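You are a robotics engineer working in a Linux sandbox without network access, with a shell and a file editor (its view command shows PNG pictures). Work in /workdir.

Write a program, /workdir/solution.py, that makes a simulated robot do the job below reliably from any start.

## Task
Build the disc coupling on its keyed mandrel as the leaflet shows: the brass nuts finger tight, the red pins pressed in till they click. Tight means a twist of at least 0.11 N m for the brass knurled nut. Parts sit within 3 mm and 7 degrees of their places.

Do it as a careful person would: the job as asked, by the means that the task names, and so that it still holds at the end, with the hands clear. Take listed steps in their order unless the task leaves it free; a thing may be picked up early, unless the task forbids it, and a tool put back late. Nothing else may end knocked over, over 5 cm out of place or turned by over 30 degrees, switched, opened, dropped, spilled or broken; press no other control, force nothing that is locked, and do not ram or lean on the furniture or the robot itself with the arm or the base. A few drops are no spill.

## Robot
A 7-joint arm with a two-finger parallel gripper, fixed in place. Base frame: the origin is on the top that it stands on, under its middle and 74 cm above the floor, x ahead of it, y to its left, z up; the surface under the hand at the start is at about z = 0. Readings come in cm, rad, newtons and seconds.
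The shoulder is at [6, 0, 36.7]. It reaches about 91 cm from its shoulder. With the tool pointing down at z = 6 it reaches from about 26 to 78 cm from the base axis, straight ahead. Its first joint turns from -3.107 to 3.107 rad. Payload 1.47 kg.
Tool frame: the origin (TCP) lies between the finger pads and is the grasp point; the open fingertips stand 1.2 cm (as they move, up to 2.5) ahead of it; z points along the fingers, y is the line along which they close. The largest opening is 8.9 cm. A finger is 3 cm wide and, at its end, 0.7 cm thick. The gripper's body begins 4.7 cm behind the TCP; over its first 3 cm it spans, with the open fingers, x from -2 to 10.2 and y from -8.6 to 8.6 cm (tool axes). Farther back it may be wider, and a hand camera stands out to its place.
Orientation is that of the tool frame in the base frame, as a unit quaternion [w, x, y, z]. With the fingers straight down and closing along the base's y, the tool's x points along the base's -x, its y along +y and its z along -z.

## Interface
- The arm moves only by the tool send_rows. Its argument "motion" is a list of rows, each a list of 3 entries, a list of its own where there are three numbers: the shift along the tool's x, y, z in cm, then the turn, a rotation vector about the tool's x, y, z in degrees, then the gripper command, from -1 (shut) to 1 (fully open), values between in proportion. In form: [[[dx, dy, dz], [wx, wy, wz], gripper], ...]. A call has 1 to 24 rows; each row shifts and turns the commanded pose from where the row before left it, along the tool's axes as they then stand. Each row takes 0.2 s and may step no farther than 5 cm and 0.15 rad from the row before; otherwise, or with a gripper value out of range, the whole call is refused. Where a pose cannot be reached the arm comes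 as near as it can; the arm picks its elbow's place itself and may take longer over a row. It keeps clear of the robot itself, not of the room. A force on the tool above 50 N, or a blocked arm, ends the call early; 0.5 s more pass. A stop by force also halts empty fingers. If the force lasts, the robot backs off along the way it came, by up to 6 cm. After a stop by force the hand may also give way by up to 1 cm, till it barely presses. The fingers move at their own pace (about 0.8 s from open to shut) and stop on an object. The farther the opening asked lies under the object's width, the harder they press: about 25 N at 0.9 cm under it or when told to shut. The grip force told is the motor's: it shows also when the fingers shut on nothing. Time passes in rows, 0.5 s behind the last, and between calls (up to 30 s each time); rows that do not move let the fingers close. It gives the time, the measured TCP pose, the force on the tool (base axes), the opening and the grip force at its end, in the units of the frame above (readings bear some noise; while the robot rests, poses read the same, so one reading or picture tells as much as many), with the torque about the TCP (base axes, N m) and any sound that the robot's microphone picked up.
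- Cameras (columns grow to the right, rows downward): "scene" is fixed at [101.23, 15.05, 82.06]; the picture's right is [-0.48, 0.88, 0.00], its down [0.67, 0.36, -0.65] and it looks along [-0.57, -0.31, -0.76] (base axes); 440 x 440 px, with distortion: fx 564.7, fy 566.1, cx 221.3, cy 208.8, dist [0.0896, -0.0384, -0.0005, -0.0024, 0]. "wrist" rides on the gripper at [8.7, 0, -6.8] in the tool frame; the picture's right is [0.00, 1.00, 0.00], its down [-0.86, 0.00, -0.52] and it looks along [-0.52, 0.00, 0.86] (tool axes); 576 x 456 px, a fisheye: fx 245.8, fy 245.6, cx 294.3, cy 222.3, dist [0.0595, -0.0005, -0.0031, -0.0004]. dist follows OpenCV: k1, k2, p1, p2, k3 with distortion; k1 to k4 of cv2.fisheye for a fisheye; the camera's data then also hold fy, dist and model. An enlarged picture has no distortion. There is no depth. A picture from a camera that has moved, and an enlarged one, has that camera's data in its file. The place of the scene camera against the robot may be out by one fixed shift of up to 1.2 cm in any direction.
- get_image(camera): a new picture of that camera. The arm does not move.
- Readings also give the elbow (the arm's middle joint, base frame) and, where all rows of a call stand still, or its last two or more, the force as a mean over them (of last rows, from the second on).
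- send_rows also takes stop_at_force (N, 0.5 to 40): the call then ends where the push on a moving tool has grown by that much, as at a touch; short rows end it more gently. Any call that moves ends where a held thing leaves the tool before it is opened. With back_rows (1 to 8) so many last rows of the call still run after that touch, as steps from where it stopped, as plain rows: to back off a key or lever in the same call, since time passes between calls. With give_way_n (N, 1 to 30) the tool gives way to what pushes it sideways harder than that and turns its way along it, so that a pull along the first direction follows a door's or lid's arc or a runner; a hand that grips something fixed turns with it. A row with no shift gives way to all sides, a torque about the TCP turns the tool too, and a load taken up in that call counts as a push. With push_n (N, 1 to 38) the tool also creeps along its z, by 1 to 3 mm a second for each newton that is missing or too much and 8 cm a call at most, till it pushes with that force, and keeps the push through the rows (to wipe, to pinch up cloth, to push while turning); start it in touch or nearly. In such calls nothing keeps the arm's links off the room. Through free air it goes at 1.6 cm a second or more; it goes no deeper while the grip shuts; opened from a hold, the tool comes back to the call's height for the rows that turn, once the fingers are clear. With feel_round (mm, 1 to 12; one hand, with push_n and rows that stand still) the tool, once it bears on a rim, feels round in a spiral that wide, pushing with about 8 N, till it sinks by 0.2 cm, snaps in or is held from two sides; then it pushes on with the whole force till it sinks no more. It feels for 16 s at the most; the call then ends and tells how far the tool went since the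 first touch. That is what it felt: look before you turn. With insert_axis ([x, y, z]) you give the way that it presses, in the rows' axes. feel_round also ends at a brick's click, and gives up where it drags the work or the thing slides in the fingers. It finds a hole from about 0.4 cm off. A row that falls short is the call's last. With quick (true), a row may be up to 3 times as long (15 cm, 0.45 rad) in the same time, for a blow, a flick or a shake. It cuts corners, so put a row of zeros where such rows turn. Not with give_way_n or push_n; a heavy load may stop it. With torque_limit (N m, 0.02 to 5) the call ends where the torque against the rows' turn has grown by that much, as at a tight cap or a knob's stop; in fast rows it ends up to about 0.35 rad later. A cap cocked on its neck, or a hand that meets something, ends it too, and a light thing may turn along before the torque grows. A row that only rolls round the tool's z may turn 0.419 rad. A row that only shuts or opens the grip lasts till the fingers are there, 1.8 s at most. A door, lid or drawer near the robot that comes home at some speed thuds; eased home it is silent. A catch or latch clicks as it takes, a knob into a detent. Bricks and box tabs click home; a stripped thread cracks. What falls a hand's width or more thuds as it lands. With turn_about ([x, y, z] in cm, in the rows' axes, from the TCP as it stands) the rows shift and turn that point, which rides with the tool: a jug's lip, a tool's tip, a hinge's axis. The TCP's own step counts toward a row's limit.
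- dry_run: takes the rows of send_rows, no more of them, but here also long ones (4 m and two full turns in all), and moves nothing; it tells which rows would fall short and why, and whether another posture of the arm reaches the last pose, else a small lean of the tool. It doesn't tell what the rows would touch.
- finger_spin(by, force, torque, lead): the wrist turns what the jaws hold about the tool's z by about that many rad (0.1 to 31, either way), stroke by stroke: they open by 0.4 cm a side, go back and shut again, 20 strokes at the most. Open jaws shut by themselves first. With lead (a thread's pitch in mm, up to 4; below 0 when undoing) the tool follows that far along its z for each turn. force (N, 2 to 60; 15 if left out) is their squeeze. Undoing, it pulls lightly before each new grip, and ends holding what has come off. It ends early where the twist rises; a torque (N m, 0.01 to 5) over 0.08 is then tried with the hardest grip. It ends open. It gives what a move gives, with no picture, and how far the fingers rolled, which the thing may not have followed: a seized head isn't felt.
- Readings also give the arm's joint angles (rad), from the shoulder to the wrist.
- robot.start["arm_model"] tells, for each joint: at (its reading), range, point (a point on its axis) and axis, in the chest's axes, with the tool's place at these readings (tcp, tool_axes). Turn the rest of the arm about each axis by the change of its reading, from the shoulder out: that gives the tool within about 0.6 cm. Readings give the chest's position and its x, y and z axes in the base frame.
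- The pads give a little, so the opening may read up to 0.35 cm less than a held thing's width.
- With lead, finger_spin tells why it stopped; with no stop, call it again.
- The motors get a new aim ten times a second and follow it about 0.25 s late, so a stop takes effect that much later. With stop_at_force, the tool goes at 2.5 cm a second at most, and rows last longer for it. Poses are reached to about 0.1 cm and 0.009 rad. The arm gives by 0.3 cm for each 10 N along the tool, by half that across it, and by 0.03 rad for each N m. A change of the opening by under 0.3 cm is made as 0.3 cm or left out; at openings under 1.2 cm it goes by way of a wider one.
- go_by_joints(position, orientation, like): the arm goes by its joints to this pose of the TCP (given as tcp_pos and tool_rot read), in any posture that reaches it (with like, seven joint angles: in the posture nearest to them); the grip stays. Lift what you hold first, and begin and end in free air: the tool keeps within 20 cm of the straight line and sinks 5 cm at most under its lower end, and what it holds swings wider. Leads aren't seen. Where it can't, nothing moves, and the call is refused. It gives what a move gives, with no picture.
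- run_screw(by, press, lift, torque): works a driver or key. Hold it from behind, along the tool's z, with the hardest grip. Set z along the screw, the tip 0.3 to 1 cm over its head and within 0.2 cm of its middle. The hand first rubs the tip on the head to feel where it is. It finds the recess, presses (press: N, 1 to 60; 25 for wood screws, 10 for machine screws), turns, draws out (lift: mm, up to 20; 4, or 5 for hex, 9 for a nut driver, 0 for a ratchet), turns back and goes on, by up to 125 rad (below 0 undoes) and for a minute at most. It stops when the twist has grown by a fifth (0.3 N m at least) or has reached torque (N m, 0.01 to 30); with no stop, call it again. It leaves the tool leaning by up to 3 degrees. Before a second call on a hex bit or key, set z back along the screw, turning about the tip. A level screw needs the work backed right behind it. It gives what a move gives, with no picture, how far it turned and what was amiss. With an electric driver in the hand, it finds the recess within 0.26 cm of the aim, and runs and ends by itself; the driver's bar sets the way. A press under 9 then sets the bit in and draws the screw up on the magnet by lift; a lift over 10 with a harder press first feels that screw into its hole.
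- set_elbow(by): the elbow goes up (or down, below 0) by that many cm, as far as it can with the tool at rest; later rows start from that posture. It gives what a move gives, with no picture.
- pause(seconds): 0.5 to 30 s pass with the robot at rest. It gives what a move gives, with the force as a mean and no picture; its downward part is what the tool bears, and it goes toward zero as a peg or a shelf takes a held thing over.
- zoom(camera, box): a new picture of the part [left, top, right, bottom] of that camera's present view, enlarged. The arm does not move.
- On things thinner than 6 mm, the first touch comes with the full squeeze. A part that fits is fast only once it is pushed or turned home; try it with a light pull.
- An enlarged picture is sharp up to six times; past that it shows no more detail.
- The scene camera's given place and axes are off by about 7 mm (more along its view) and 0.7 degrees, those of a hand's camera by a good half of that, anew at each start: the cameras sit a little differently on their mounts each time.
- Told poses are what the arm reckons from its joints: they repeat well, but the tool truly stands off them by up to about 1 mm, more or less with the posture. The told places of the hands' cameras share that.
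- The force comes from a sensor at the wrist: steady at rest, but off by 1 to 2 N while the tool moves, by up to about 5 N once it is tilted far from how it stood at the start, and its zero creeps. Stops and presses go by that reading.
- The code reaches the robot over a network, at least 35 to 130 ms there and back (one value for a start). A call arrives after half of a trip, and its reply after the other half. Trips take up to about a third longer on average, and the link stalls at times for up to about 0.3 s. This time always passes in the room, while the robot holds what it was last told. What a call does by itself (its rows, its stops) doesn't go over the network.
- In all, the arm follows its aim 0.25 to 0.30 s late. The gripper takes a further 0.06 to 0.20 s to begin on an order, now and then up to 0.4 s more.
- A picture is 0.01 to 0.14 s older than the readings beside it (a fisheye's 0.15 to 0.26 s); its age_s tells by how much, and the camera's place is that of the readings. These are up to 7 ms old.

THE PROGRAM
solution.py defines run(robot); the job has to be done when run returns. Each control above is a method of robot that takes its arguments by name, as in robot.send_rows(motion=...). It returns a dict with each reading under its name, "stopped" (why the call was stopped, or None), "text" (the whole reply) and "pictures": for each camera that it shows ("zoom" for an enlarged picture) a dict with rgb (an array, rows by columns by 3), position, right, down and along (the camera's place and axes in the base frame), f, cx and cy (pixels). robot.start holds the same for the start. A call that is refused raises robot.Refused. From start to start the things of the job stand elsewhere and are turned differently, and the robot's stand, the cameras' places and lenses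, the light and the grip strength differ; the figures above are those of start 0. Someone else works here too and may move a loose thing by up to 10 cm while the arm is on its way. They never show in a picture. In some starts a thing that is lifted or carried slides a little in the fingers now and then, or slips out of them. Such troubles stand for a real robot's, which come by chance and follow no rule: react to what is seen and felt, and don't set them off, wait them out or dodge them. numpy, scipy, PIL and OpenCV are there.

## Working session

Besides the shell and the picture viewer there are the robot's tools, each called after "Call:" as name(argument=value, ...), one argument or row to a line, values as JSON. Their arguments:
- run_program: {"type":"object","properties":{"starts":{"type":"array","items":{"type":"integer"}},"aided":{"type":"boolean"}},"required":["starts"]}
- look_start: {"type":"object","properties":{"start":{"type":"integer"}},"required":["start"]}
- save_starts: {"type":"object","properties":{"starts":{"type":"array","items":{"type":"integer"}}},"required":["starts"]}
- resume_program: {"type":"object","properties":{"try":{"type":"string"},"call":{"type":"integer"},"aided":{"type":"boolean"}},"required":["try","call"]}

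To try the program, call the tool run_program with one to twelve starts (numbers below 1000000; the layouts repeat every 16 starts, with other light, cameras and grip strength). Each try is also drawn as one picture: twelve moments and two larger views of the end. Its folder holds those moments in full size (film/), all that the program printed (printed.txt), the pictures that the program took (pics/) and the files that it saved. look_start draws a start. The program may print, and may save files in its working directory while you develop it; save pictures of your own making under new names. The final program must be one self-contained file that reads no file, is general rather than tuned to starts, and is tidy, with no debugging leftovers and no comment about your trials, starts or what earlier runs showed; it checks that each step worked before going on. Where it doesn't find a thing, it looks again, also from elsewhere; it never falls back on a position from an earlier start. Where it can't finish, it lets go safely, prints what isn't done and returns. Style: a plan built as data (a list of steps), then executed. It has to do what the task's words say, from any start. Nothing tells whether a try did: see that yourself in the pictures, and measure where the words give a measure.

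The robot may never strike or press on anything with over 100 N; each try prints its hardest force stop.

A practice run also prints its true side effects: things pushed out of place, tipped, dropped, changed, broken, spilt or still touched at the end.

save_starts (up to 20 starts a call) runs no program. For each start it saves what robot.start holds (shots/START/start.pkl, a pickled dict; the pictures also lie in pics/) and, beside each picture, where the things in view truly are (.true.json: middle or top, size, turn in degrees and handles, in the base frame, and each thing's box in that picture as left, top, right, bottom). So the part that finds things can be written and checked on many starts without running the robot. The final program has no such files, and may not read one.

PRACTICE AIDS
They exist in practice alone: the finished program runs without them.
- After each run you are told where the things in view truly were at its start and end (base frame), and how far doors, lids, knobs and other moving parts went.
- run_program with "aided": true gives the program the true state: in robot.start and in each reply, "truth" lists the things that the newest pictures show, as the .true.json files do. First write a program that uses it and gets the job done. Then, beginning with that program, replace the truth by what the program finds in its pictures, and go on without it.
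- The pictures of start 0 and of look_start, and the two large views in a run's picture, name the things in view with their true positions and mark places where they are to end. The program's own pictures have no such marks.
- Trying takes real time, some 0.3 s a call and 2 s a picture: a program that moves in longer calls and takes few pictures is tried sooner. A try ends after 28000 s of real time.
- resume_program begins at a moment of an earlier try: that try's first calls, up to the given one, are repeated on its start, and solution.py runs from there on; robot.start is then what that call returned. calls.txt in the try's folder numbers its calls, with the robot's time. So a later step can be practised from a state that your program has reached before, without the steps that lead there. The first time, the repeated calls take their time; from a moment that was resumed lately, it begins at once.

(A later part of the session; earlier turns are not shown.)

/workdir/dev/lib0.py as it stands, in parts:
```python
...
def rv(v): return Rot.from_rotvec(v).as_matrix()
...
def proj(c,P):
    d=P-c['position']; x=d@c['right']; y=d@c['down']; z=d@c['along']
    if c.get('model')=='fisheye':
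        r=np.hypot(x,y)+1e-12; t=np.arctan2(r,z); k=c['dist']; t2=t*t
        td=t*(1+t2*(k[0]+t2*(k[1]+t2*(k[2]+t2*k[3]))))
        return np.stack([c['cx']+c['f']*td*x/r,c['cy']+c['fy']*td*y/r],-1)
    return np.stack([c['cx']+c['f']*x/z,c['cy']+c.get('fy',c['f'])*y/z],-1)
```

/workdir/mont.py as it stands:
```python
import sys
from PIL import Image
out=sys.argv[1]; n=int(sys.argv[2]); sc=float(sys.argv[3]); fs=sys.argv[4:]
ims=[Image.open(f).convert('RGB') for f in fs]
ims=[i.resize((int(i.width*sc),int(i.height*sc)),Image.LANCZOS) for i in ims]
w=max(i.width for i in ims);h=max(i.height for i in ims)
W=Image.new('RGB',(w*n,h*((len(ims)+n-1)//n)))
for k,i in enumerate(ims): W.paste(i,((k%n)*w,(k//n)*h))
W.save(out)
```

```bash
cd /workdir; d=$(ls -d runs/*|tail -1); cat $d/printed.txt | cut -c1-150| head -56; python3 mont.py /tmp/a.png 4 0.8 $(ls $d/pics/*zoom.png | head -15)
```

```text
s [39.99, -25.07, 20.09] [0.0, -0.002, 1.0, 0.002] [-2.313, -0.826, 1.569, 2.313, 0.974, 1.1, 1.801] [0.1, 0.2, 0.2]
[0.02, 0, 0] [39.95, -25.08, 20.05] [0.0, -0.001, 1.0, 0.0] [-2.311, -0.827, 1.569, 2.316, 0.976, 1.096, 1.803] [0.1, 0.1, 0.0]
[0.02, 0, 0] [39.96, -25.08, 20.05] [0.0, -0.001, 1.0, 0.001] [-2.311, -0.827, 1.569, 2.316, 0.976, 1.098, 1.803] [0.1, 0.1, -0.1]
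[0.02, 0, 0] [39.96, -25.08, 20.05] [0.0, -0.001, 1.0, 0.001] [-2.311, -0.827, 1.569, 2.316, 0.976, 1.098, 1.803] [0.1, 0.0, 0.0]
[0.02, 0, 0] [39.96, -25.08, 20.05] [0.0, -0.001, 1.0, 0.001] [-2.311, -0.827, 1.569, 2.316, 0.976, 1.098, 1.803] [0.1, 0.0, -0.1]
[0.02, 0, 0] [39.83, -25.06, 20.05] [0.0, -0.001, 1.0, 0.001] [-2.309, -0.827, 1.566, 2.318, 0.976, 1.096, 1.801] [0.2, 0.0, -0.2]
[0.02, 0, 0] [39.83, -25.06, 20.05] [0.0, -0.001, 1.0, 0.001] [-2.309, -0.827, 1.567, 2.318, 0.976, 1.096, 1.801] [0.1, -0.1, 0.0]
[0.02, 0, 0] [39.83, -25.06, 20.05] [0.0, -0.001, 1.0, 0.001] [-2.309, -0.827, 1.567, 2.318, 0.976, 1.096, 1.801] [0.2, 0.1, -0.1]
[0.02, 0, 0] [39.83, -25.06, 20.05] [0.0, -0.001, 1.0, 0.001] [-2.309, -0.827, 1.567, 2.318, 0.976, 1.096, 1.801] [0.1, 0.3, -0.1]
[0.02, 0, 0] [39.83, -25.06, 20.05] [0.0, -0.001, 1.0, 0.001] [-2.309, -0.827, 1.567, 2.318, 0.976, 1.096, 1.801] [0.0, -0.3, -0.1]
[0.02, 0, 0] [39.76, -25.06, 20.03] [0.0, -0.001, 1.0, 0.001] [-2.307, -0.827, 1.564, 2.321, 0.976, 1.096, 1.798] [0.0, -0.2, -0.1]
[-0.02, 0, 0] [39.76, -25.06, 20.02] [0.0, -0.001, 1.0, 0.001] [-2.307, -0.827, 1.566, 2.321, 0.976, 1.096, 1.799] [-0.1, -0.1, -0.1]
[-0.02, 0, 0] [39.85, -25.06, 20.04] [0.0, -0.001, 1.0, 0.001] [-2.309, -0.827, 1.567, 2.318, 0.976, 1.096, 1.801] [0.1, -0.1, -0.3]
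[-0.02, 0, 0] [39.85, -25.06, 20.04] [0.0, -0.001, 1.0, 0.001] [-2.309, -0.827, 1.567, 2.318, 0.976, 1.096, 1.801] [-0.1, 0.0, -0.1]
[-0.02, 0, 0] [39.85, -25.06, 20.04] [0.0, -0.001, 1.0, 0.001] [-2.309, -0.827, 1.567, 2.318, 0.976, 1.096, 1.801] [0.0, -0.2, -0.1]
[-0.02, 0, 0] [39.85, -25.06, 20.04] [0.0, -0.001, 1.0, 0.001] [-2.309, -0.827, 1.567, 2.318, 0.976, 1.096, 1.801] [-0.1, -0.2, -0.1]
[-0.02, 0, 0] [39.85, -25.06, 20.04] [0.0, -0.001, 1.0, 0.001] [-2.309, -0.827, 1.567, 2.318, 0.976, 1.096, 1.801] [0.1, -0.3, -0.3]
[-0.02, 0, 0] [39.95, -25.05, 20.03] [0.0, -0.001, 1.0, 0.001] [-2.311, -0.827, 1.569, 2.316, 0.976, 1.096, 1.803] [0.2, -0.3, 0.0]
[-0.02, 0, 0] [39.94, -25.05, 20.03] [0.0, -0.001, 1.0, 0.001] [-2.311, -0.827, 1.569, 2.316, 0.976, 1.096, 1.803] [0.0, -0.2, 0.0]
[-0.02, 0, 0] [39.94, -25.05, 20.03] [0.0, -0.001, 1.0, 0.001] [-2.311, -0.827, 1.569, 2.316, 0.976, 1.096, 1.803] [0.1, -0.2, -0.2]
[-0.02, 0, 0] [39.94, -25.05, 20.03] [0.0, -0.001, 1.0, 0.001] [-2.311, -0.827, 1.569, 2.316, 0.976, 1.096, 1.803] [0.0, 0.1, -0.1]
[0, 0.02, 0] [39.94, -25.05, 20.03] [0.0, -0.001, 1.0, 0.001] [-2.311, -0.827, 1.569, 2.316, 0.976, 1.096, 1.803] [0.2, 0.0, -0.2]
[0, 0.02, 0] [39.94, -25.05, 20.03] [0.0, -0.001, 1.0, 0.001] [-2.311, -0.827, 1.569, 2.316, 0.976, 1.096, 1.803] [0.3, -0.1, -0.1]
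[0, 0.02, 0] [39.94, -24.94, 20.04] [0.0, -0.001, 1.0, 0.0] [-2.306, -0.827, 1.567, 2.318, 0.977, 1.096, 1.803] [0.1, 0.0, 0.1]
[0, 0.02, 0] [39.93, -24.94, 20.03] [0.0, -0.001, 1.0, 0.001] [-2.306, -0.827, 1.567, 2.318, 0.977, 1.096, 1.803] [-0.1, 0.2, 0.2]
[0, 0.02, 0] [39.93, -24.94, 20.03] [0.0, -0.001, 1.0, 0.001] [-2.306, -0.827, 1.567, 2.318, 0.977, 1.096, 1.803] [0.0, 0.0, 0.0]
[0, 0.02, 0] [39.93, -24.94, 20.03] [0.0, -0.001, 1.0, 0.001] [-2.306, -0.827, 1.567, 2.318, 0.977, 1.096, 1.803] [-0.1, -0.1, 0.0]
[0, 0.02, 0] [39.93, -24.94, 20.03] [0.0, -0.001, 1.0, 0.001] [-2.306, -0.827, 1.567, 2.318, 0.977, 1.096, 1.803] [0.0, -0.1, -0.1]
[0, 0.02, 0] [40.03, -24.85, 20.02] [0.0, -0.001, 1.0, 0.001] [-2.302, -0.829, 1.567, 2.318, 0.977, 1.096, 1.806] [0.2, -0.2, 0.0]
[0, 0.02, 0] [40.03, -24.86, 20.02] [0.0, -0.001, 1.0, 0.001] [-2.304, -0.829, 1.567, 2.318, 0.977, 1.096, 1.806] [0.4, 0.0, -0.1]
[0, 0.02, 0] [40.03, -24.86, 20.02] [0.0, -0.001, 1.0, 0.001] [-2.304, -0.829, 1.567, 2.318, 0.977, 1.096, 1.806] [0.1, 0.1, -0.2]
[0, 0, 0.02] [40.03, -24.86, 20.02] [0.0, -0.001, 1.0, 0.001] [-2.304, -0.829, 1.567, 2.318, 0.977, 1.096, 1.806] [0.2, 0.0, -0.1]
[0, 0, 0.02] [40.03, -24.86, 20.02] [0.0, -0.001, 1.0, 0.001] [-2.304, -0.829, 1.567, 2.318, 0.977, 1.096, 1.806] [0.2, -0.1, -0.3]
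[0, 0, 0.02] [40.03, -24.86, 20.02] [0.0, -0.001, 1.0, 0.001] [-2.304, -0.829, 1.567, 2.318, 0.977, 1.096, 1.806] [0.3, -0.1, 0.0]
[0, 0, 0.02] [40.03, -24.86, 20.02] [0.0, -0.001, 1.0, 0.001] [-2.304, -0.829, 1.567, 2.318, 0.977, 1.096, 1.806] [0.1, 0.0, 0.0]
[0, 0, 0.02] [40.0, -24.86, 19.91] [0.0, -0.001, 1.0, 0.001] [-2.306, -0.829, 1.571, 2.318, 0.979, 1.094, 1.805] [0.2, -0.1, -0.2]
[0, 0, 0.02] [40.0, -24.85, 19.91] [0.0, -0.001, 1.0, 0.001] [-2.306, -0.829, 1.571, 2.318, 0.979, 1.094, 1.805] [0.1, -0.2, -0.1]
[0, 0, 0.02] [40.01, -24.85, 19.91] [0.0, -0.001, 1.0, 0.001] [-2.306, -0.829, 1.571, 2.318, 0.979, 1.094, 1.805] [0.2, 0.1, -0.3]
[0, 0, 0.02] [40.01, -24.85, 19.91] [0.0, -0.001, 1.0, 0.001] [-2.306, -0.829, 1.571, 2.318, 0.979, 1.094, 1.805] [0.3, 0.3, -0.2]
[0, 0, 0.02] [40.01, -24.85, 19.91] [0.0, -0.001, 1.0, 0.001] [-2.306, -0.829, 1.571, 2.318, 0.979, 1.094, 1.805] [0.3, -0.3, -0.1]
[0, 0, 0.02] [40.01, -24.84, 19.83] [0.0, -0.001, 1.0, 0.001] [-2.307, -0.829, 1.574, 2.32, 0.981, 1.093, 1.805] [-0.1, -0.2, -0.2]
big [38.0, -24.81, 19.8] [0.001, -0.001, 1.0, 0.001] [-2.269, -0.817, 1.531, 2.379, 0.977, 1.079, 1.77] [0.3, 0.1, -0.3]
big [39.97, -24.88, 19.79] [0.0, -0.001, 1.0, 0.0] [-2.307, -0.841, 1.571, 2.32, 0.991, 1.101, 1.798] [0.0, 0.0, -0.1]
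big [37.99, -24.83, 19.85] [0.001, -0.001, 1.0, 0.001] [-2.271, -0.831, 1.525, 2.377, 0.986, 1.089, 1.765] [0.2, 0.2, -0.1]
big [39.92, -24.81, 19.87] [-0.001, -0.001, 1.0, 0.001] [-2.304, -0.836, 1.569, 2.32, 0.984, 1.1, 1.801] [0.0, -0.1, -0.3]
big [37.96, -24.77, 19.85] [0.001, -0.001, 1.0, 0.001] [-2.267, -0.826, 1.525, 2.379, 0.983, 1.086, 1.766] [0.3, 0.0, -0.1]
big [39.98, -24.81, 19.87] [0.0, -0.001, 1.0, 0.0] [-2.304, -0.833, 1.571, 2.32, 0.981, 1.096, 1.805] [0.0, 0.2, 0.1]
upd [39.95, -24.84, 18.88] [0.0, -0.001, 1.0, 0.001] [-2.323, -0.834, 1.602, 2.325, 1.002, 1.073, 1.794] [0.0, 0.1, 0.1]
upd [39.92, -24.84, 19.79] [0.001, -0.001, 1.0, 0.0] [-2.304, -0.829, 1.573, 2.323, 0.983, 1.091, 1.803] [0.2, 0.1, -0.3]
upd [39.98, -24.86, 18.82] [0.0, -0.001, 1.0, 0.001] [-2.325, -0.833, 1.606, 2.325, 1.002, 1.072, 1.794] [0.2, 0.0, 0.2]
upd [39.93, -24.81, 19.83] [0.001, -0.001, 1.0, 0.0] [-2.304, -0.827, 1.573, 2.323, 0.981, 1.089, 1.805] [0.2, -0.2, 0.0]
upd [39.98, -24.87, 18.9] [0.0, -0.001, 1.0, 0.001] [-2.323, -0.829, 1.604, 2.325, 0.998, 1.072, 1.796] [0.0, -0.1, -0.2]
upd [39.95, -24.83, 19.84] [0.001, -0.001, 1.0, 0.0] [-2.304, -0.826, 1.573, 2.323, 0.979, 1.089, 1.805] [0.0, 0.0, -0.2]
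time_s: 172.1
tcp_pos: [48.28, -35.58, 8.54]
tool_rot: [0.0, -0.421, 0.907, -0.002]
```

View /tmp/a.png

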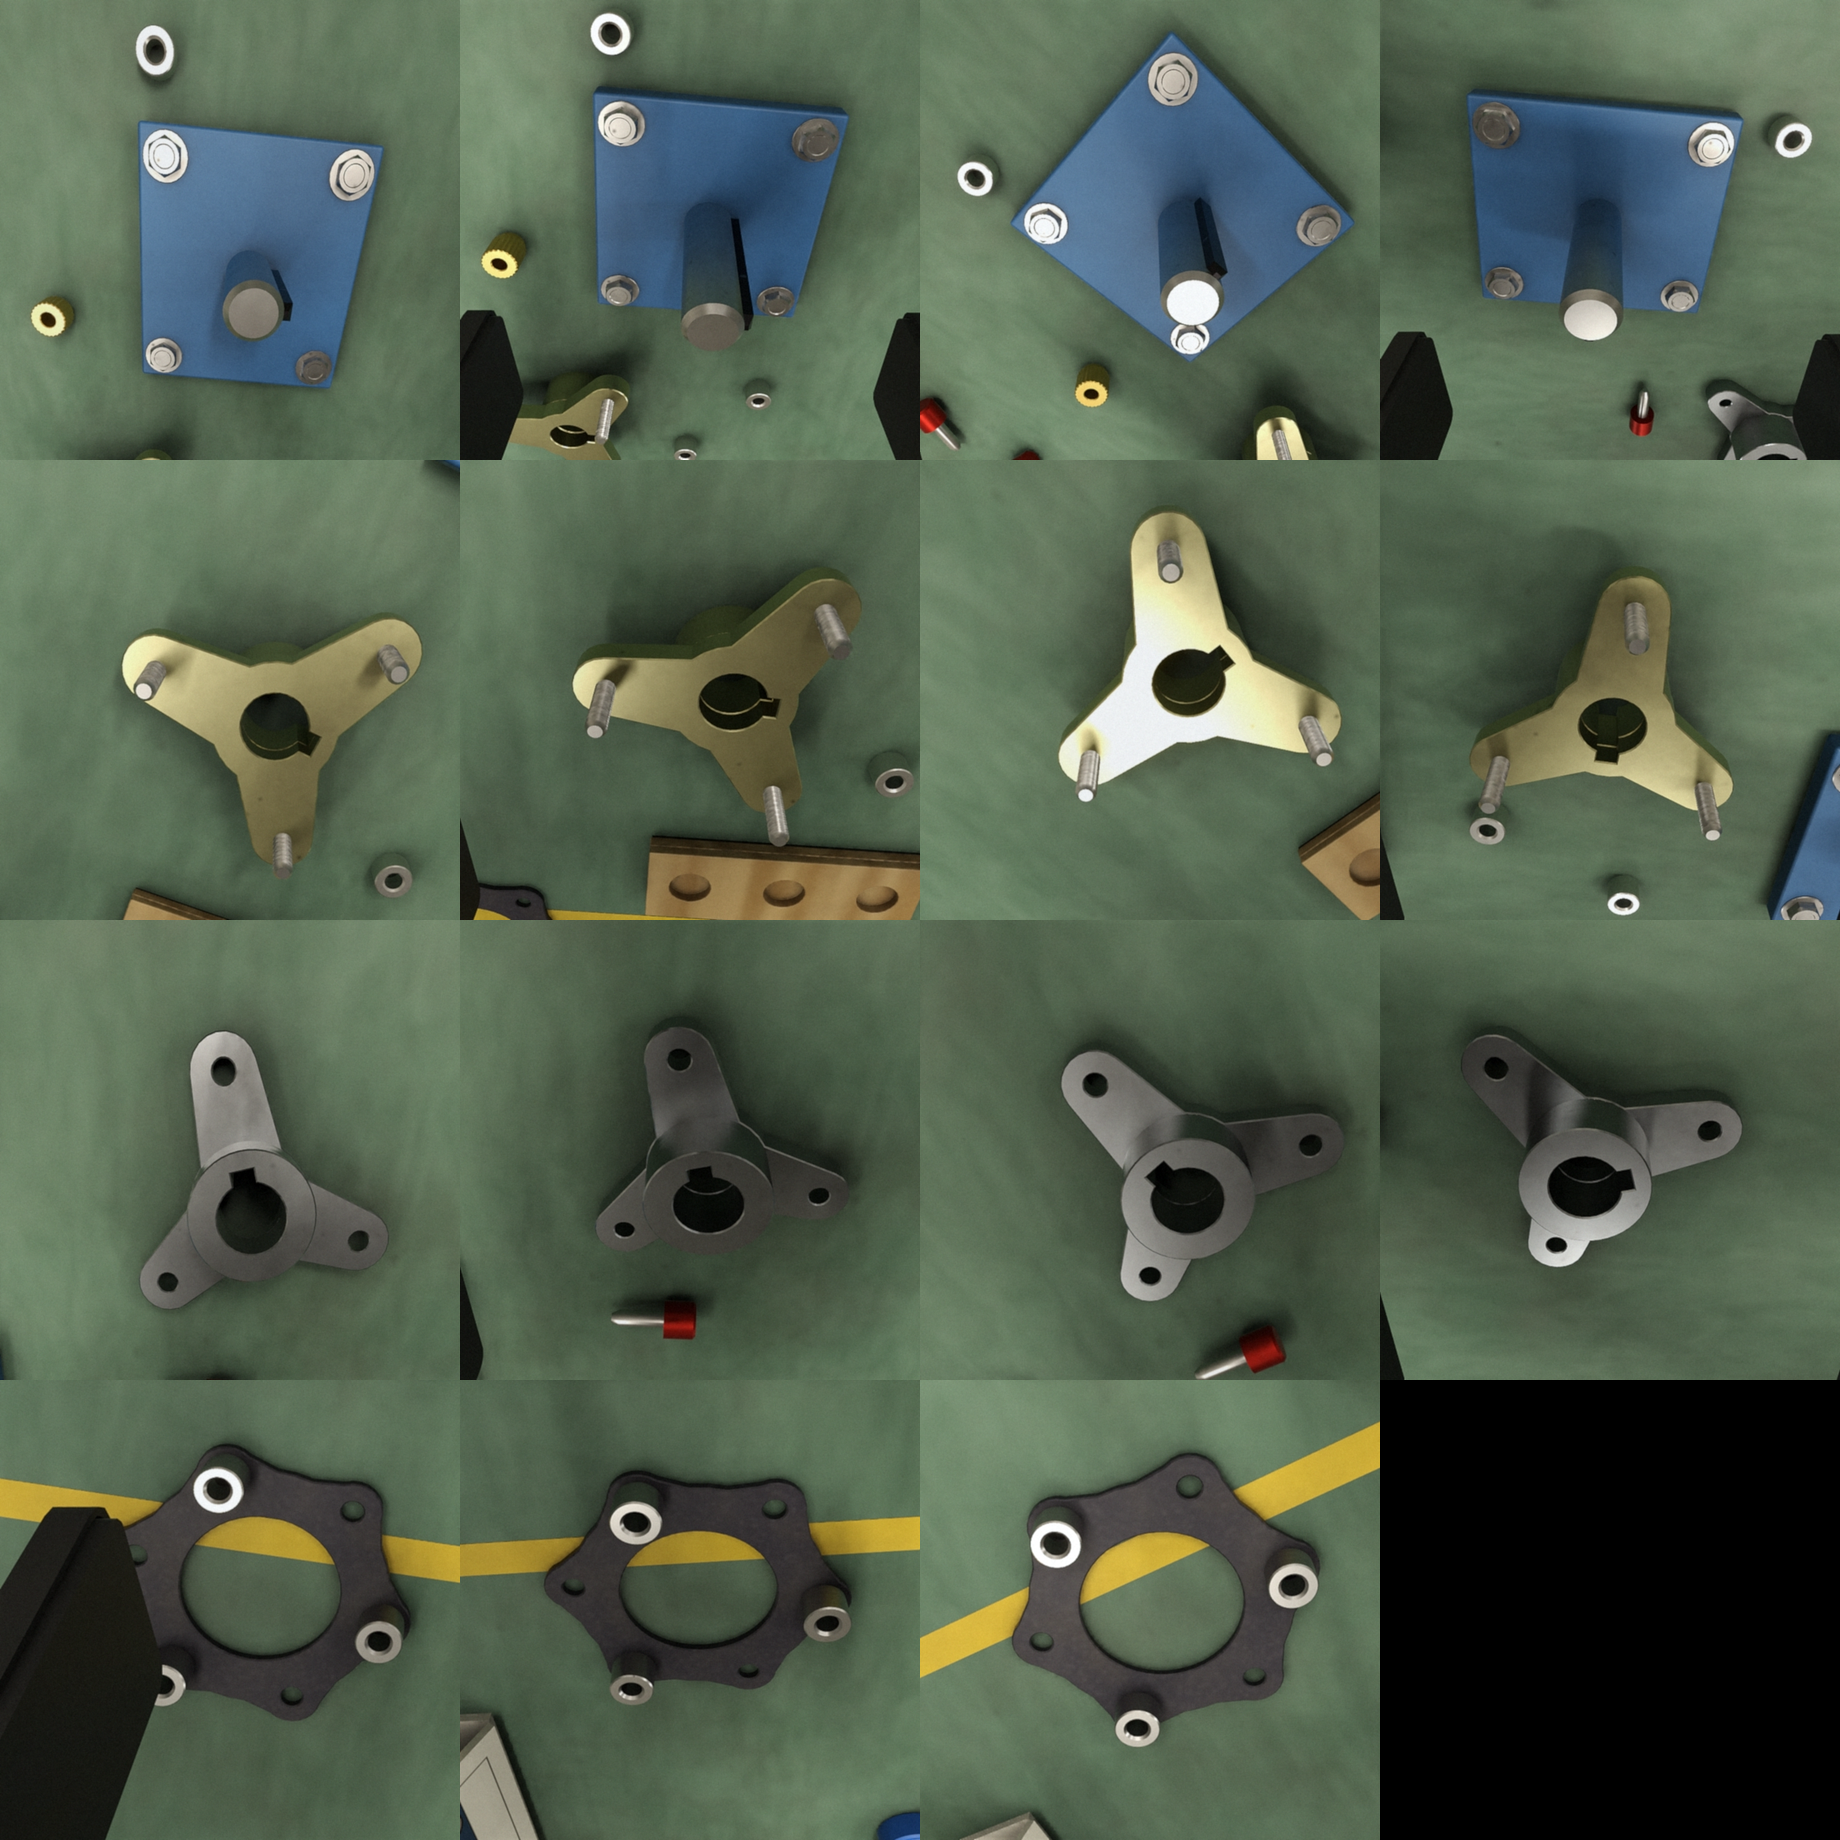

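```bash
cd /workdir; d=runs/005_start4; ls $d; python3 mont.py /tmp/a.png 4 0.7 $(ls $d/pics/*zoom.png | tail -12); python3 - <<'E'
import pickle,numpy as np
L=pickle.load(open('/workdir/runs/005_start4/log.pkl','rb'))
for t,k,p,r in L[:4]: print(t,k,{a:(b if a!='rgb' else b.shape) for a,b in p.items()})
for s in range(16):
    d=pickle.load(open(f'/workdir/shots/{s}/start.pkl','rb'))
    c=d['pictures']['scene']; w=d['pictures']['wrist']
    from scipy.spatial.transform import Rotation as Rot
    q=d['tool_rot']; R=Rot.from_quat([q[1],q[2],q[3],q[0]]).as_matrix()
    print(s,(c['position']-c['along']*c['position'][2]/c['along'][2]).round(1)[:2],c['f'],(R.T@(w['position']-d['tcp_pos'])).round(2),(R.T@w['along']).round(3),(R.T@w['right']).round(3))
E
```

```text
calls.txt
film
film.png
log.pkl
pics
printed.txt
solution.py
mandrel wrist {'position': array([ 33.66, -28.03,  21.77]), 'right': array([ 0.6459,  0.7634, -0.0014]), 'down': array([ 0.6531, -0.5516,  0.5189]), 'along': array([ 0.3954, -0.336 , -0.8548]), 'f': 245.8, 'cx': 294.3, 'cy': 222.3, 'fy': 245.6, 'dist': array([ 0.0595, -0.0005, -0.0031, -0.0004]), 'model': 'fisheye', 'age_s': 0.191, 'rgb': (456, 576, 3)}
mandrel zoom {'position': array([ 33.66, -28.03,  21.77]), 'right': array([ 0.6458,  0.7635, -0.0015]), 'down': array([ 0.6531, -0.5515,  0.5189]), 'along': array([ 0.3954, -0.336 , -0.8548]), 'f': 549.1, 'cx': 287.2, 'cy': 549.6, 'age_s': 0.185, 'rgb': (576, 576, 3)}
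mandrel wrist {'position': array([ 28.59, -23.8 ,  17.73]), 'right': array([ 0.6448,  0.7644, -0.0008]), 'down': array([ 0.6521, -0.5496,  0.5223]), 'along': array([ 0.3989, -0.3372, -0.8528]), 'f': 245.8, 'cx': 294.3, 'cy': 222.3, 'fy': 245.6, 'dist': array([ 0.0595, -0.0005, -0.0031, -0.0004]), 'model': 'fisheye', 'age_s': 0.213, 'rgb': (456, 576, 3)}
mandrel zoom {'position': array([ 28.58, -23.8 ,  17.72]), 'right': array([ 6.448e-01,  7.644e-01, -7.000e-04]), 'down': array([ 0.6521, -0.5496,  0.5222]), 'along': array([ 0.3989, -0.3372, -0.8528]), 'f': 572.1, 'cx': 287.2, 'cy': 267.8, 'age_s': 0.183, 'rgb': (576, 576, 3)}
0 [ 39.8 -18.4] 564.7 [ 8.63  0.02 -6.73] [-0.517  0.001  0.856] [ 0.001  1.    -0.001]
1 [  5.6 -40.9] 469.2 [ 8.67 -0.   -6.75] [-0.516 -0.001  0.857] [-0.002  1.     0.   ]
2 [ 32.1 -18.1] 417.4 [ 8.68  0.   -6.74] [-0.516  0.     0.856] [ 0.  1. -0.]
3 [ 33.4 -12.5] 503.7 [ 8.66  0.01 -6.75] [-0.518 -0.     0.856] [-0.  1.  0.]
4 [ 16.1 -36.2] 557.8 [ 8.65  0.02 -6.78] [-0.519 -0.001  0.855] [-0.     1.     0.002]
5 [ 38.8 -11. ] 395.7 [ 8.64  0.   -6.76] [-0.516  0.002  0.856] [ 0.002  1.    -0.   ]
6 [22.3 58. ] 558.3 [ 8.7   0.   -6.76] [-0.517 -0.     0.856] [0.001 1.    0.001]
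7 [ 23.2 -19.1] 408.5 [ 8.56 -0.01 -6.6 ] [-0.516  0.001  0.856] [ 0.001  1.    -0.001]
8 [ 56.4 -25.8] 605.7 [ 8.65  0.01 -6.78] [-0.516  0.001  0.856] [0.002 1.    0.   ]
9 [27.6 -7. ] 582.5 [ 8.62 -0.01 -6.76] [-0.518 -0.001  0.856] [-0.     1.     0.001]
10 [42.9 -6.4] 428.4 [ 8.67  0.02 -6.79] [-0.517  0.001  0.856] [-0.002  1.    -0.003]
11 [ 48.  -23.4] 524.5 [ 8.63 -0.01 -6.73] [-0.519  0.     0.855] [0.002 1.    0.   ]
12 [41.7  5.3] 523.5 [ 8.67  0.02 -6.77] [-0.518  0.001  0.856] [-0.     1.    -0.002]
13 [ 29.3 -16. ] 584.8 [ 8.69  0.02 -6.74] [-0.517 -0.001  0.856] [-0.     1.     0.001]
14 [ 25.3 -19.7] 542.8 [ 8.64 -0.02 -6.76] [-0.517 -0.002  0.856] [0.001 1.    0.002]
15 [ 22.7 -45.5] 524.4 [ 8.63 -0.01 -6.76] [-0.516  0.001  0.856] [0.001 1.    0.   ]
```

View /tmp/a.png

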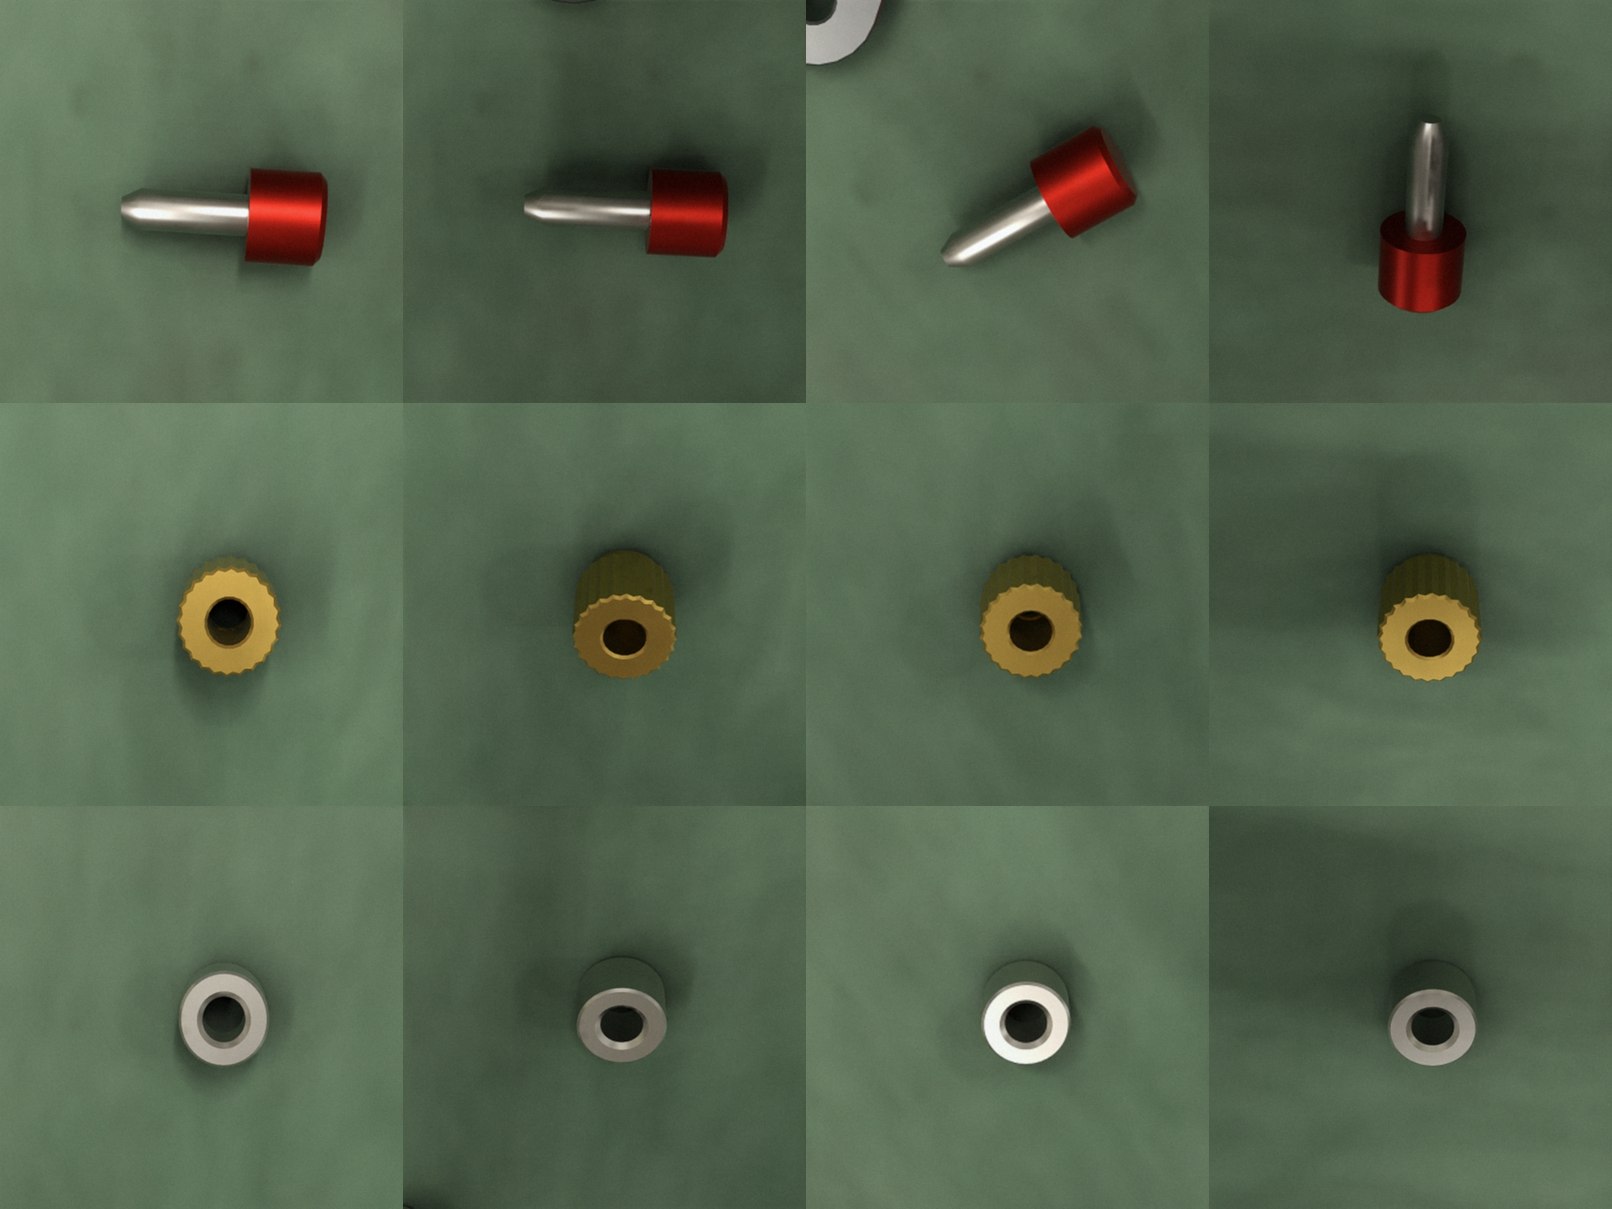

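```bash
cd /workdir && cat > dev/meas.py <<'E'
import sys; sys.path.insert(0,'/workdir/dev')
from lib0 import *
from scipy.optimize import least_squares
L=pickle.load(open('/workdir/runs/005_start4/log.pkl','rb'))
def cam(p,he):
    R=np.stack([p['right'],p['down'],p['along']],1); U,_,V=np.linalg.svd(R); R=U@V
    R2=R@rv(he[3:6]); c=dict(p); c['position']=p['position']+R@he[:3]; c['right'],c['down'],c['along']=R2.T
    return c
def ortho(c,ctr,z,half,ppc,yaw=0):
    n=int(2*half*ppc); g=(np.arange(n)+0.5)/ppc-half
    X,Y=np.meshgrid(g,-g); P=np.stack([X,Y,0*X],-1)@rv([0,0,yaw]).T+[ctr[0],ctr[1],z]
    u=proj(c,P).astype(np.float32); return cv2.remap(c['rgb'],u[...,0],u[...,1],cv2.INTER_CUBIC)
def circ(cx,cy,z,r,n=32,a0=0,a1=2*np.pi):
    a=a0+(a1-a0)*(np.arange(n)+.5)/n
    return np.stack([cx+r*np.cos(a),cy+r*np.sin(a),z+0*a,-np.sin(a),np.cos(a),0*a],1)
def line(p,q,n=12):
    p=np.array(p,float);q=np.array(q,float); t=(np.arange(n)[:,None]+.5)/n
    return np.hstack([p+(q-p)*t,np.tile((q-p)/np.linalg.norm(q-p),(n,1))])
def rot(E,a):
    R=rv([0,0,a]); return np.hstack([E[:,:3]@R.T,E[:,3:]@R.T])
def search(img,u,n,reach):
    s=np.arange(-reach-1,reach+2); t=n[:,::-1]*[1,-1]; pr=0
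    for k in (-1,0,1):
        q=(u[:,None]+s[None,:,None]*n[:,None]+k*t[:,None]).astype(np.float32)
        pr=pr+cv2.remap(img,q[...,0],q[...,1],cv2.INTER_LINEAR)/3
    g=np.linalg.norm(pr[:,2:]-pr[:,:-2],axis=-1); s=s[1:-1]
    k=np.argmax((g*np.exp(-.5*(s/(.6*reach))**2))[:,1:-1],1)+1; i=np.arange(len(k))
    a,b,c=g[i,k-1],g[i,k],g[i,k+1]
    return s[k]+np.clip(.5*(a-c)/np.minimum(a-2*b+c,-1e-6),-1,1),b
def fit(model,x,free,views,he,free_he=False,reaches=(20,14,9,6,4,3,3,2),out=None):
    names=list(free); x=dict(x); he=he.copy()
    def unpack(v):
        d=dict(x); d.update(zip(names,v)); return d,(v[len(names):] if free_he else he)
    def world(d,c):
        R=rv([0,0,d['yaw']]); t=np.array([d['x'],d['y'],d['z']])
        E=model(d,R.T@(c['position']-t)); return E[:,:3]@R.T+t,E[:,3:]@R.T
    v=np.array([x[n] for n in names]+(list(he) if free_he else []),float)
    imgs=[cv2.GaussianBlur(np.sqrt(p['rgb'].astype(np.float32)/255),(0,0),.8) for p in views]
    for reach in reaches:
        d,h=unpack(v); obs=[]
        for p,img in zip(views,imgs):
            c=cam(p,h); P,T=world(d,c); u=proj(c,P); t=proj(c,P+.01*T)-u; t/=np.linalg.norm(t,axis=1)[:,None]; n=t[:,::-1]*[1,-1]
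            o,g=search(img,u,n,reach); w=np.clip(g/.08,0,1)*((u>3)&(u<572)).all(1); obs.append((u+o[:,None]*n,n,w))
        def res(v):
            d,h=unpack(v); r=[]
            for p,(m,n,w) in zip(views,obs):
                c=cam(p,h); r.append(((proj(c,world(d,c)[0])-m)*n).sum(1)*w)
            if free_he: r.append(h/np.array([.3]*3+[.005]*3))
            return np.concatenate(r)
        s=least_squares(res,v,loss='cauchy',f_scale=max(.5,reach/5),max_nfev=8); v=s.x
    d,h=unpack(v); print({k:round(float(d[k]),3) for k in names},'med',np.median(abs(s.fun)).round(2),h.round(4) if free_he else '')
    if out:
        ims=[]
        for p in views:
            c=cam(p,h); im=p['rgb'].copy()
            for q in proj(c,world(d,c)[0]): cv2.circle(im,(int(q[0]*8),int(q[1]*8)),6,(255,0,255),-1,cv2.LINE_AA,3)
            ims.append(im)
        cv2.imwrite(out,np.hstack(ims)[...,::-1])
    return d,h
V=lambda n:[p for t,k,p,r in L if t==n and k=='zoom']
E
cat > dev/m1.py <<'E'
from meas import *
he=np.zeros(6)
ims=[ortho(cam(p,he),(35,-29),0.8,8,28) for p in V('mandrel')]
cv2.imwrite('/tmp/a.png',np.hstack(ims)[...,::-1])
E
cd dev; python3 m1.py
```

```text
(no output)
```

View /tmp/a.png

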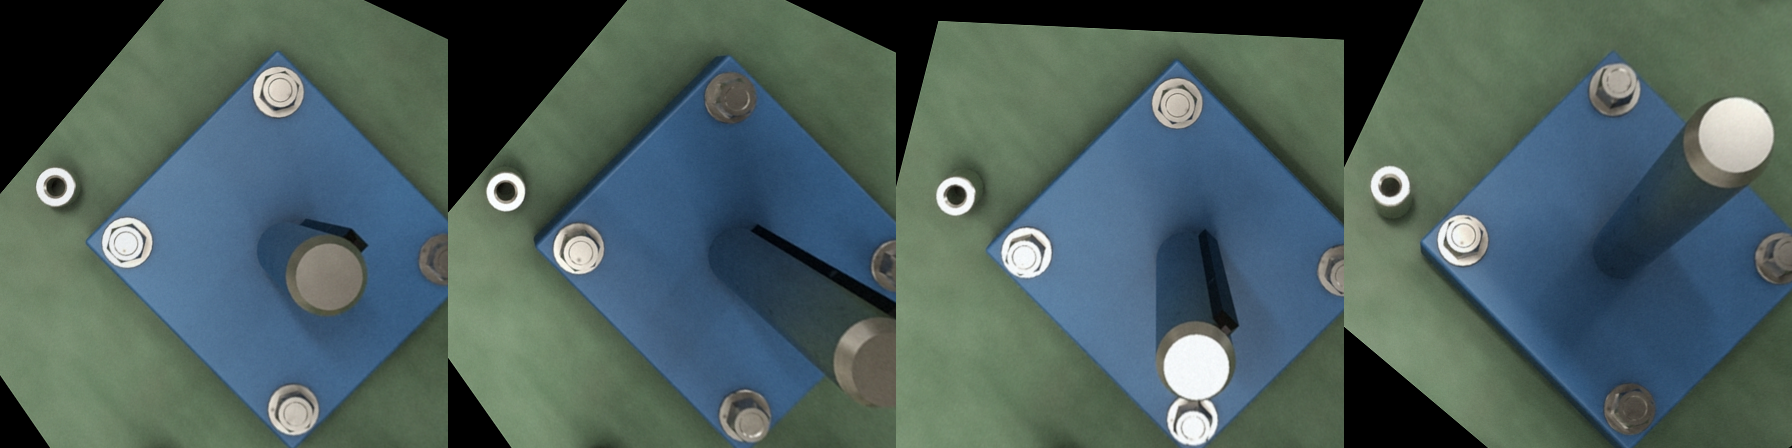

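```bash
cd /workdir/dev && cat > m1.py <<'E'
from meas import *
np.set_printoptions(suppress=True)
def mand(d,c):
    E=[]
    s=d['s']
    for k in range(4):
        a=k*np.pi/2; cc=rv([0,0,-a])@c
        E.append(rot(line([s,-s+.3,d['h']],[s,s-.3,d['h']],24),a) if VIS(c,k) else rot(line([s,-s+.3,0],[s,s-.3,0],24),a))
        E.append(rot(circ(d['b'],d['b'],d['h']+d['wz'],d['wr'],20),a))
    E.append(circ(0,0,d['H'],d['rt'],40))
    a=np.arctan2(c[1],c[0])
    E.append(circ(0,0,d['H']-d['ch'],d['r'],20,a-1.4,a+1.4))
    for sg in (-1,1):
        b=a+sg*np.arccos(min(1,1/np.hypot(*c[:2])))
        E.append(line([d['r']*np.cos(b),d['r']*np.sin(b),2],[d['r']*np.cos(b),d['r']*np.sin(b),6],12))
    return np.vstack(E)
def VIS(c,k): return (rv([0,0,-k*np.pi/2])@c)[0]<5.0
x=dict(x=37.2,y=-30.1,z=0,yaw=np.radians(42.5),s=5,h=.8,b=4,wz=.15,wr=.9,H=7,rt=.8,r=1,ch=.2)
d,he=fit(mand,x,['x','y','yaw','H','z'],V('mandrel'),np.zeros(6),True,reaches=(30,30,20,14,9,6,4))
d,he=fit(mand,d,['x','y','yaw','H','z','s','h','b','wz','wr','rt','r','ch'],V('mandrel'),he,True,reaches=(9,6,4,3,3,2,2),out='/tmp/a.png')
pickle.dump(he,open('/tmp/he.pkl','wb'))
ims=[ortho(cam(V('shub')[0],he),(41.2,-44.5),2.8+d['z'],6,48),ortho(cam(V('dhub')[0],he),(38.1,-12.4),.8+d['z'],6,48),ortho(cam(V('ring')[2],he),(46.5,-62.6),.3+d['z'],6,48),ortho(cam(V('pin')[0],he),(43.2,-19),.7+d['z'],3,96)]
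a=cv2.imread('/tmp/a.png'); cv2.imwrite('/tmp/a.png',cv2.resize(np.vstack([a,np.hstack(ims)[...,::-1]]),None,fx=.8,fy=.8,interpolation=cv2.INTER_AREA))
E
python3 m1.py
```

```text
{'x': 36.939, 'y': -30.093, 'yaw': 0.8, 'H': 8.081, 'z': 18.986} med 0.83 [ -0.0981  10.8282 -16.657    0.0486  -0.0062  -0.0131]
{'x': 36.957, 'y': -30.198, 'yaw': 0.79, 'H': 7.717, 'z': 4.288, 's': 4.744, 'h': 1.315, 'b': 3.923, 'wz': 0.12, 'wr': 0.792, 'rt': 0.804, 'r': 1.001, 'ch': 0.264} med 0.24 [-0.1626  2.2976 -3.7423 -0.0017 -0.0055 -0.0101]
```

View /tmp/a.png

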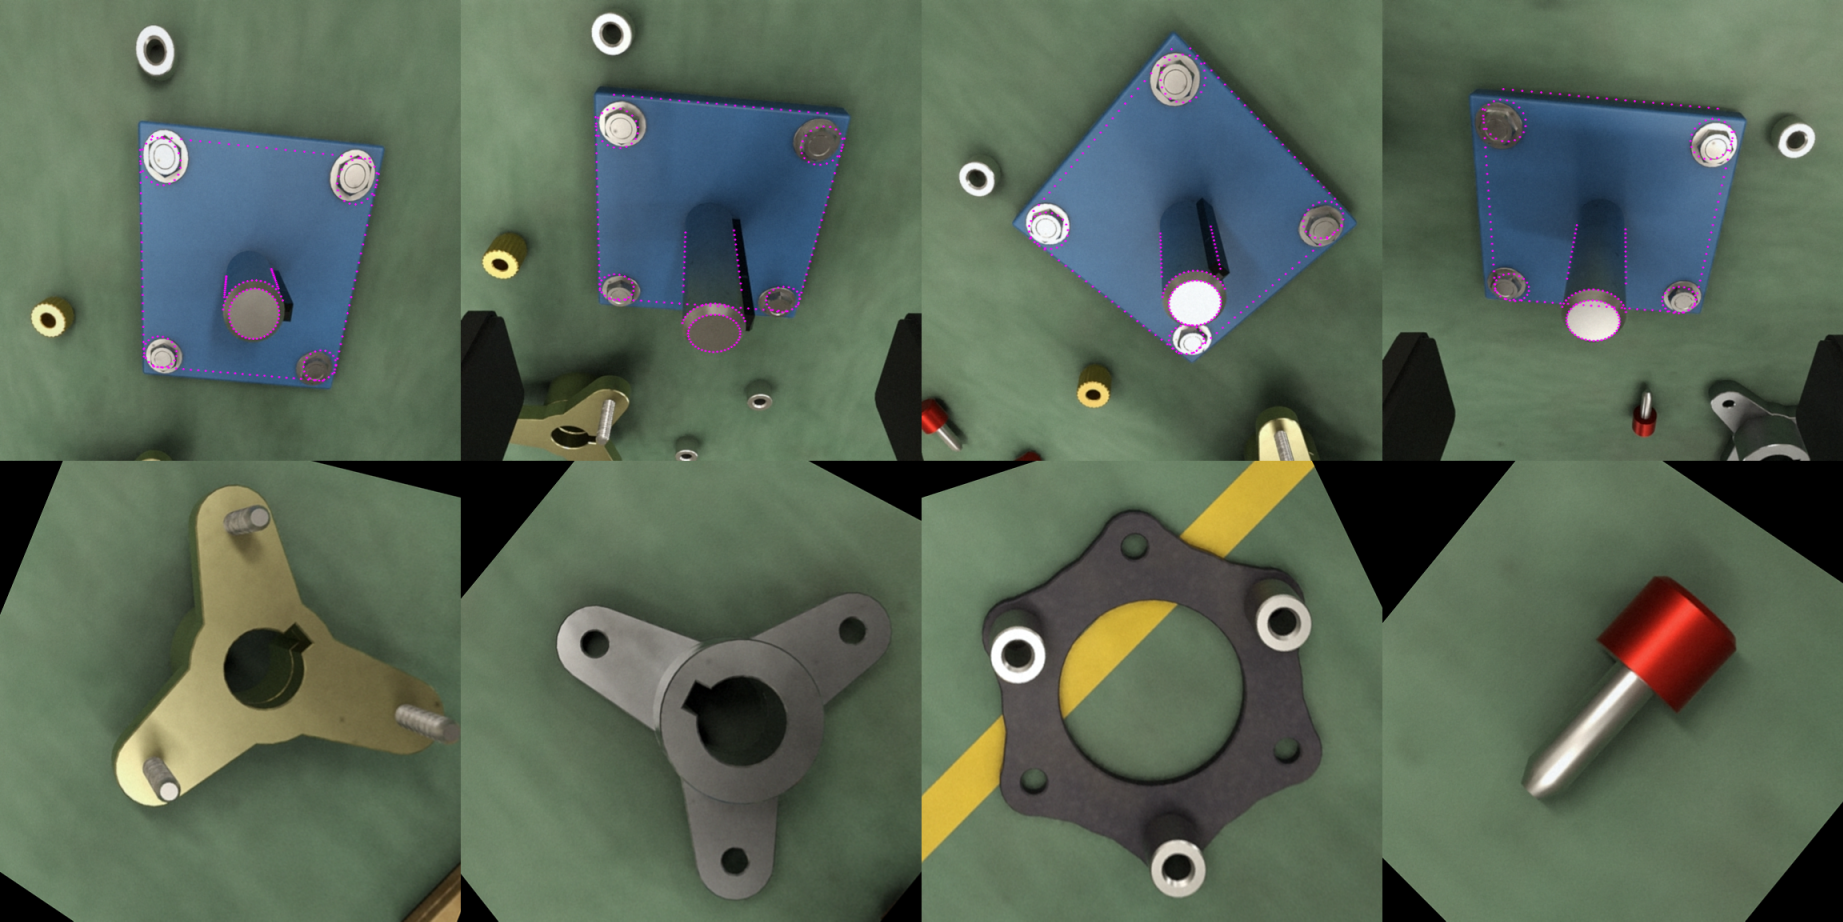

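```bash
cd /workdir/dev && cat > m1.py <<'E'
from meas import *
np.set_printoptions(suppress=True)
def side(cx,cy,r,z0,z1,c,n=8):
    a=np.arctan2(c[1]-cy,c[0]-cx); o=[]
    for sg in (-1,1):
        b=a+sg*np.arccos(min(1,r/np.hypot(c[0]-cx,c[1]-cy)))
        o.append(line([cx+r*np.cos(b),cy+r*np.sin(b),z0],[cx+r*np.cos(b),cy+r*np.sin(b),z1],n))
    return np.vstack(o)
def mand(d,c):
    E=[]
    s=d['s']
    for k in range(4):
        a=k*np.pi/2
        E.append(rot(line([s,-s+.3,d['h']],[s,s-.3,d['h']],24),a) if VIS(c,k) else rot(line([s,-s+.3,0],[s,s-.3,0],24),a))
        E.append(rot(circ(d['b'],d['b'],d['h']+d['wz'],d['wr'],20),a))
    E.append(circ(0,0,d['H'],d['rt'],40))
    a=np.arctan2(c[1],c[0])
    E.append(circ(0,0,d['H']-d['ch'],d['r'],20,a-1.4,a+1.4))
    E.append(side(0,0,d['r'],2,6,c,12))
    return np.vstack(E)
def VIS(c,k): return (rv([0,0,-k*np.pi/2])@c)[0]<5.0
x=dict(x=36.95,y=-30.2,z=0,yaw=np.radians(43.5),s=5,h=.8,b=4,wz=.15,wr=.9,H=7.2,rt=.8,r=1,ch=.25)
d,he=fit(mand,x,['x','y','yaw','H','h'],V('mandrel'),np.zeros(6),True,reaches=(20,20,14,14,9,6,4))
d,he=fit(mand,d,['x','y','yaw','H','s','h','b','wz','wr','rt','r','ch'],V('mandrel'),he,True,reaches=(9,6,4,3,3,2,2),out='/tmp/a.png')
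pickle.dump(he,open('/tmp/he.pkl','wb'))
def arms(d,z):
    E=[]
    for k in range(3):
        a=d['a0']+k*2*np.pi/3
        E.append(rot(circ(d['R'],0,z,d['rt'],14,-1.3,1.3),a))
        for sg in(-1,1): E.append(rot(line([1.7,sg*d['w'],z],[d['R'],sg*d['w2'],z],10),a))
    return E
def bore(d,z):
    E=[circ(0,0,z,d['rb'],30,.5,2*np.pi-.5),line([d['kd'],-.25,z],[d['kd'],.25,z],4)]
    for sg in(-1,1): E.append(line([1.05,sg*d['kw'],z],[1.35,sg*d['kw'],z],4))
    return E
def shub(d,c):
    E=arms(d,d['h'])+bore(d,d['h'])
    for k in range(3):
        a=d['a0']+k*2*np.pi/3; cx,cy=d['R']*np.cos(a),d['R']*np.sin(a)
        E+=[circ(cx,cy,d['H'],d['st'],12),side(cx,cy,d['sr'],3.2,4.6,c,6),rot(circ(0,0,d['h'],d['rB'],6,.85,1.25),a)]
    return np.vstack(E)
x=dict(x=40.55,y=-44.1,z=0,yaw=np.radians(42),a0=np.pi/3,R=3.8,rt=1.0,w=1.35,w2=1.0,rb=1.05,kd=1.4,kw=.35,h=2.8,H=4.9,st=.25,sr=.3,rB=1.9)
x['x']=41.2+.85*np.cos(np.radians(42))*0.75; x['y']=-44.5+.85*np.sin(np.radians(42))*-0.4
def dhub(d,c):
    E=arms(d,d['h'])+bore(d,d['H'])+[circ(0,0,d['H'],d['rB'],40)]
    for k in range(3): E.append(rot(circ(d['R'],0,d['h'],d['rh'],14),k*2*np.pi/3))
    return np.vstack(E)
ims=[ortho(cam(V('shub')[0],he),(41.2,-44.5),2.8,6,48),ortho(cam(V('dhub')[0],he),(38.1,-12.4),2.8,6,48),ortho(cam(V('ring')[2],he),(46.5,-62.6),.3,6,48,np.radians(-113)),ortho(cam(V('pin')[0],he),(43.2,-19),.7,2.88,100,np.radians(137))]
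a=cv2.imread('/tmp/a.png'); cv2.imwrite('/tmp/a.png',cv2.resize(np.vstack([a,np.hstack(ims)[...,::-1]]),None,fx=.8,fy=.8,interpolation=cv2.INTER_AREA))
E
python3 m1.py
```

```text
{'x': 37.01, 'y': -30.132, 'yaw': 0.784, 'H': 7.199, 'h': -0.014} med 0.68 [-0.0707  0.3689  0.3081  0.0334 -0.0093 -0.0035]
{'x': 36.965, 'y': -30.225, 'yaw': 0.791, 'H': 7.71, 's': 4.687, 'h': 1.518, 'b': 3.99, 'wz': -0.134, 'wr': 0.763, 'rt': 0.805, 'r': 0.996, 'ch': 0.275} med 0.26 [-0.1886 -0.069  -0.0515 -0.012  -0.0045 -0.009 ]
```

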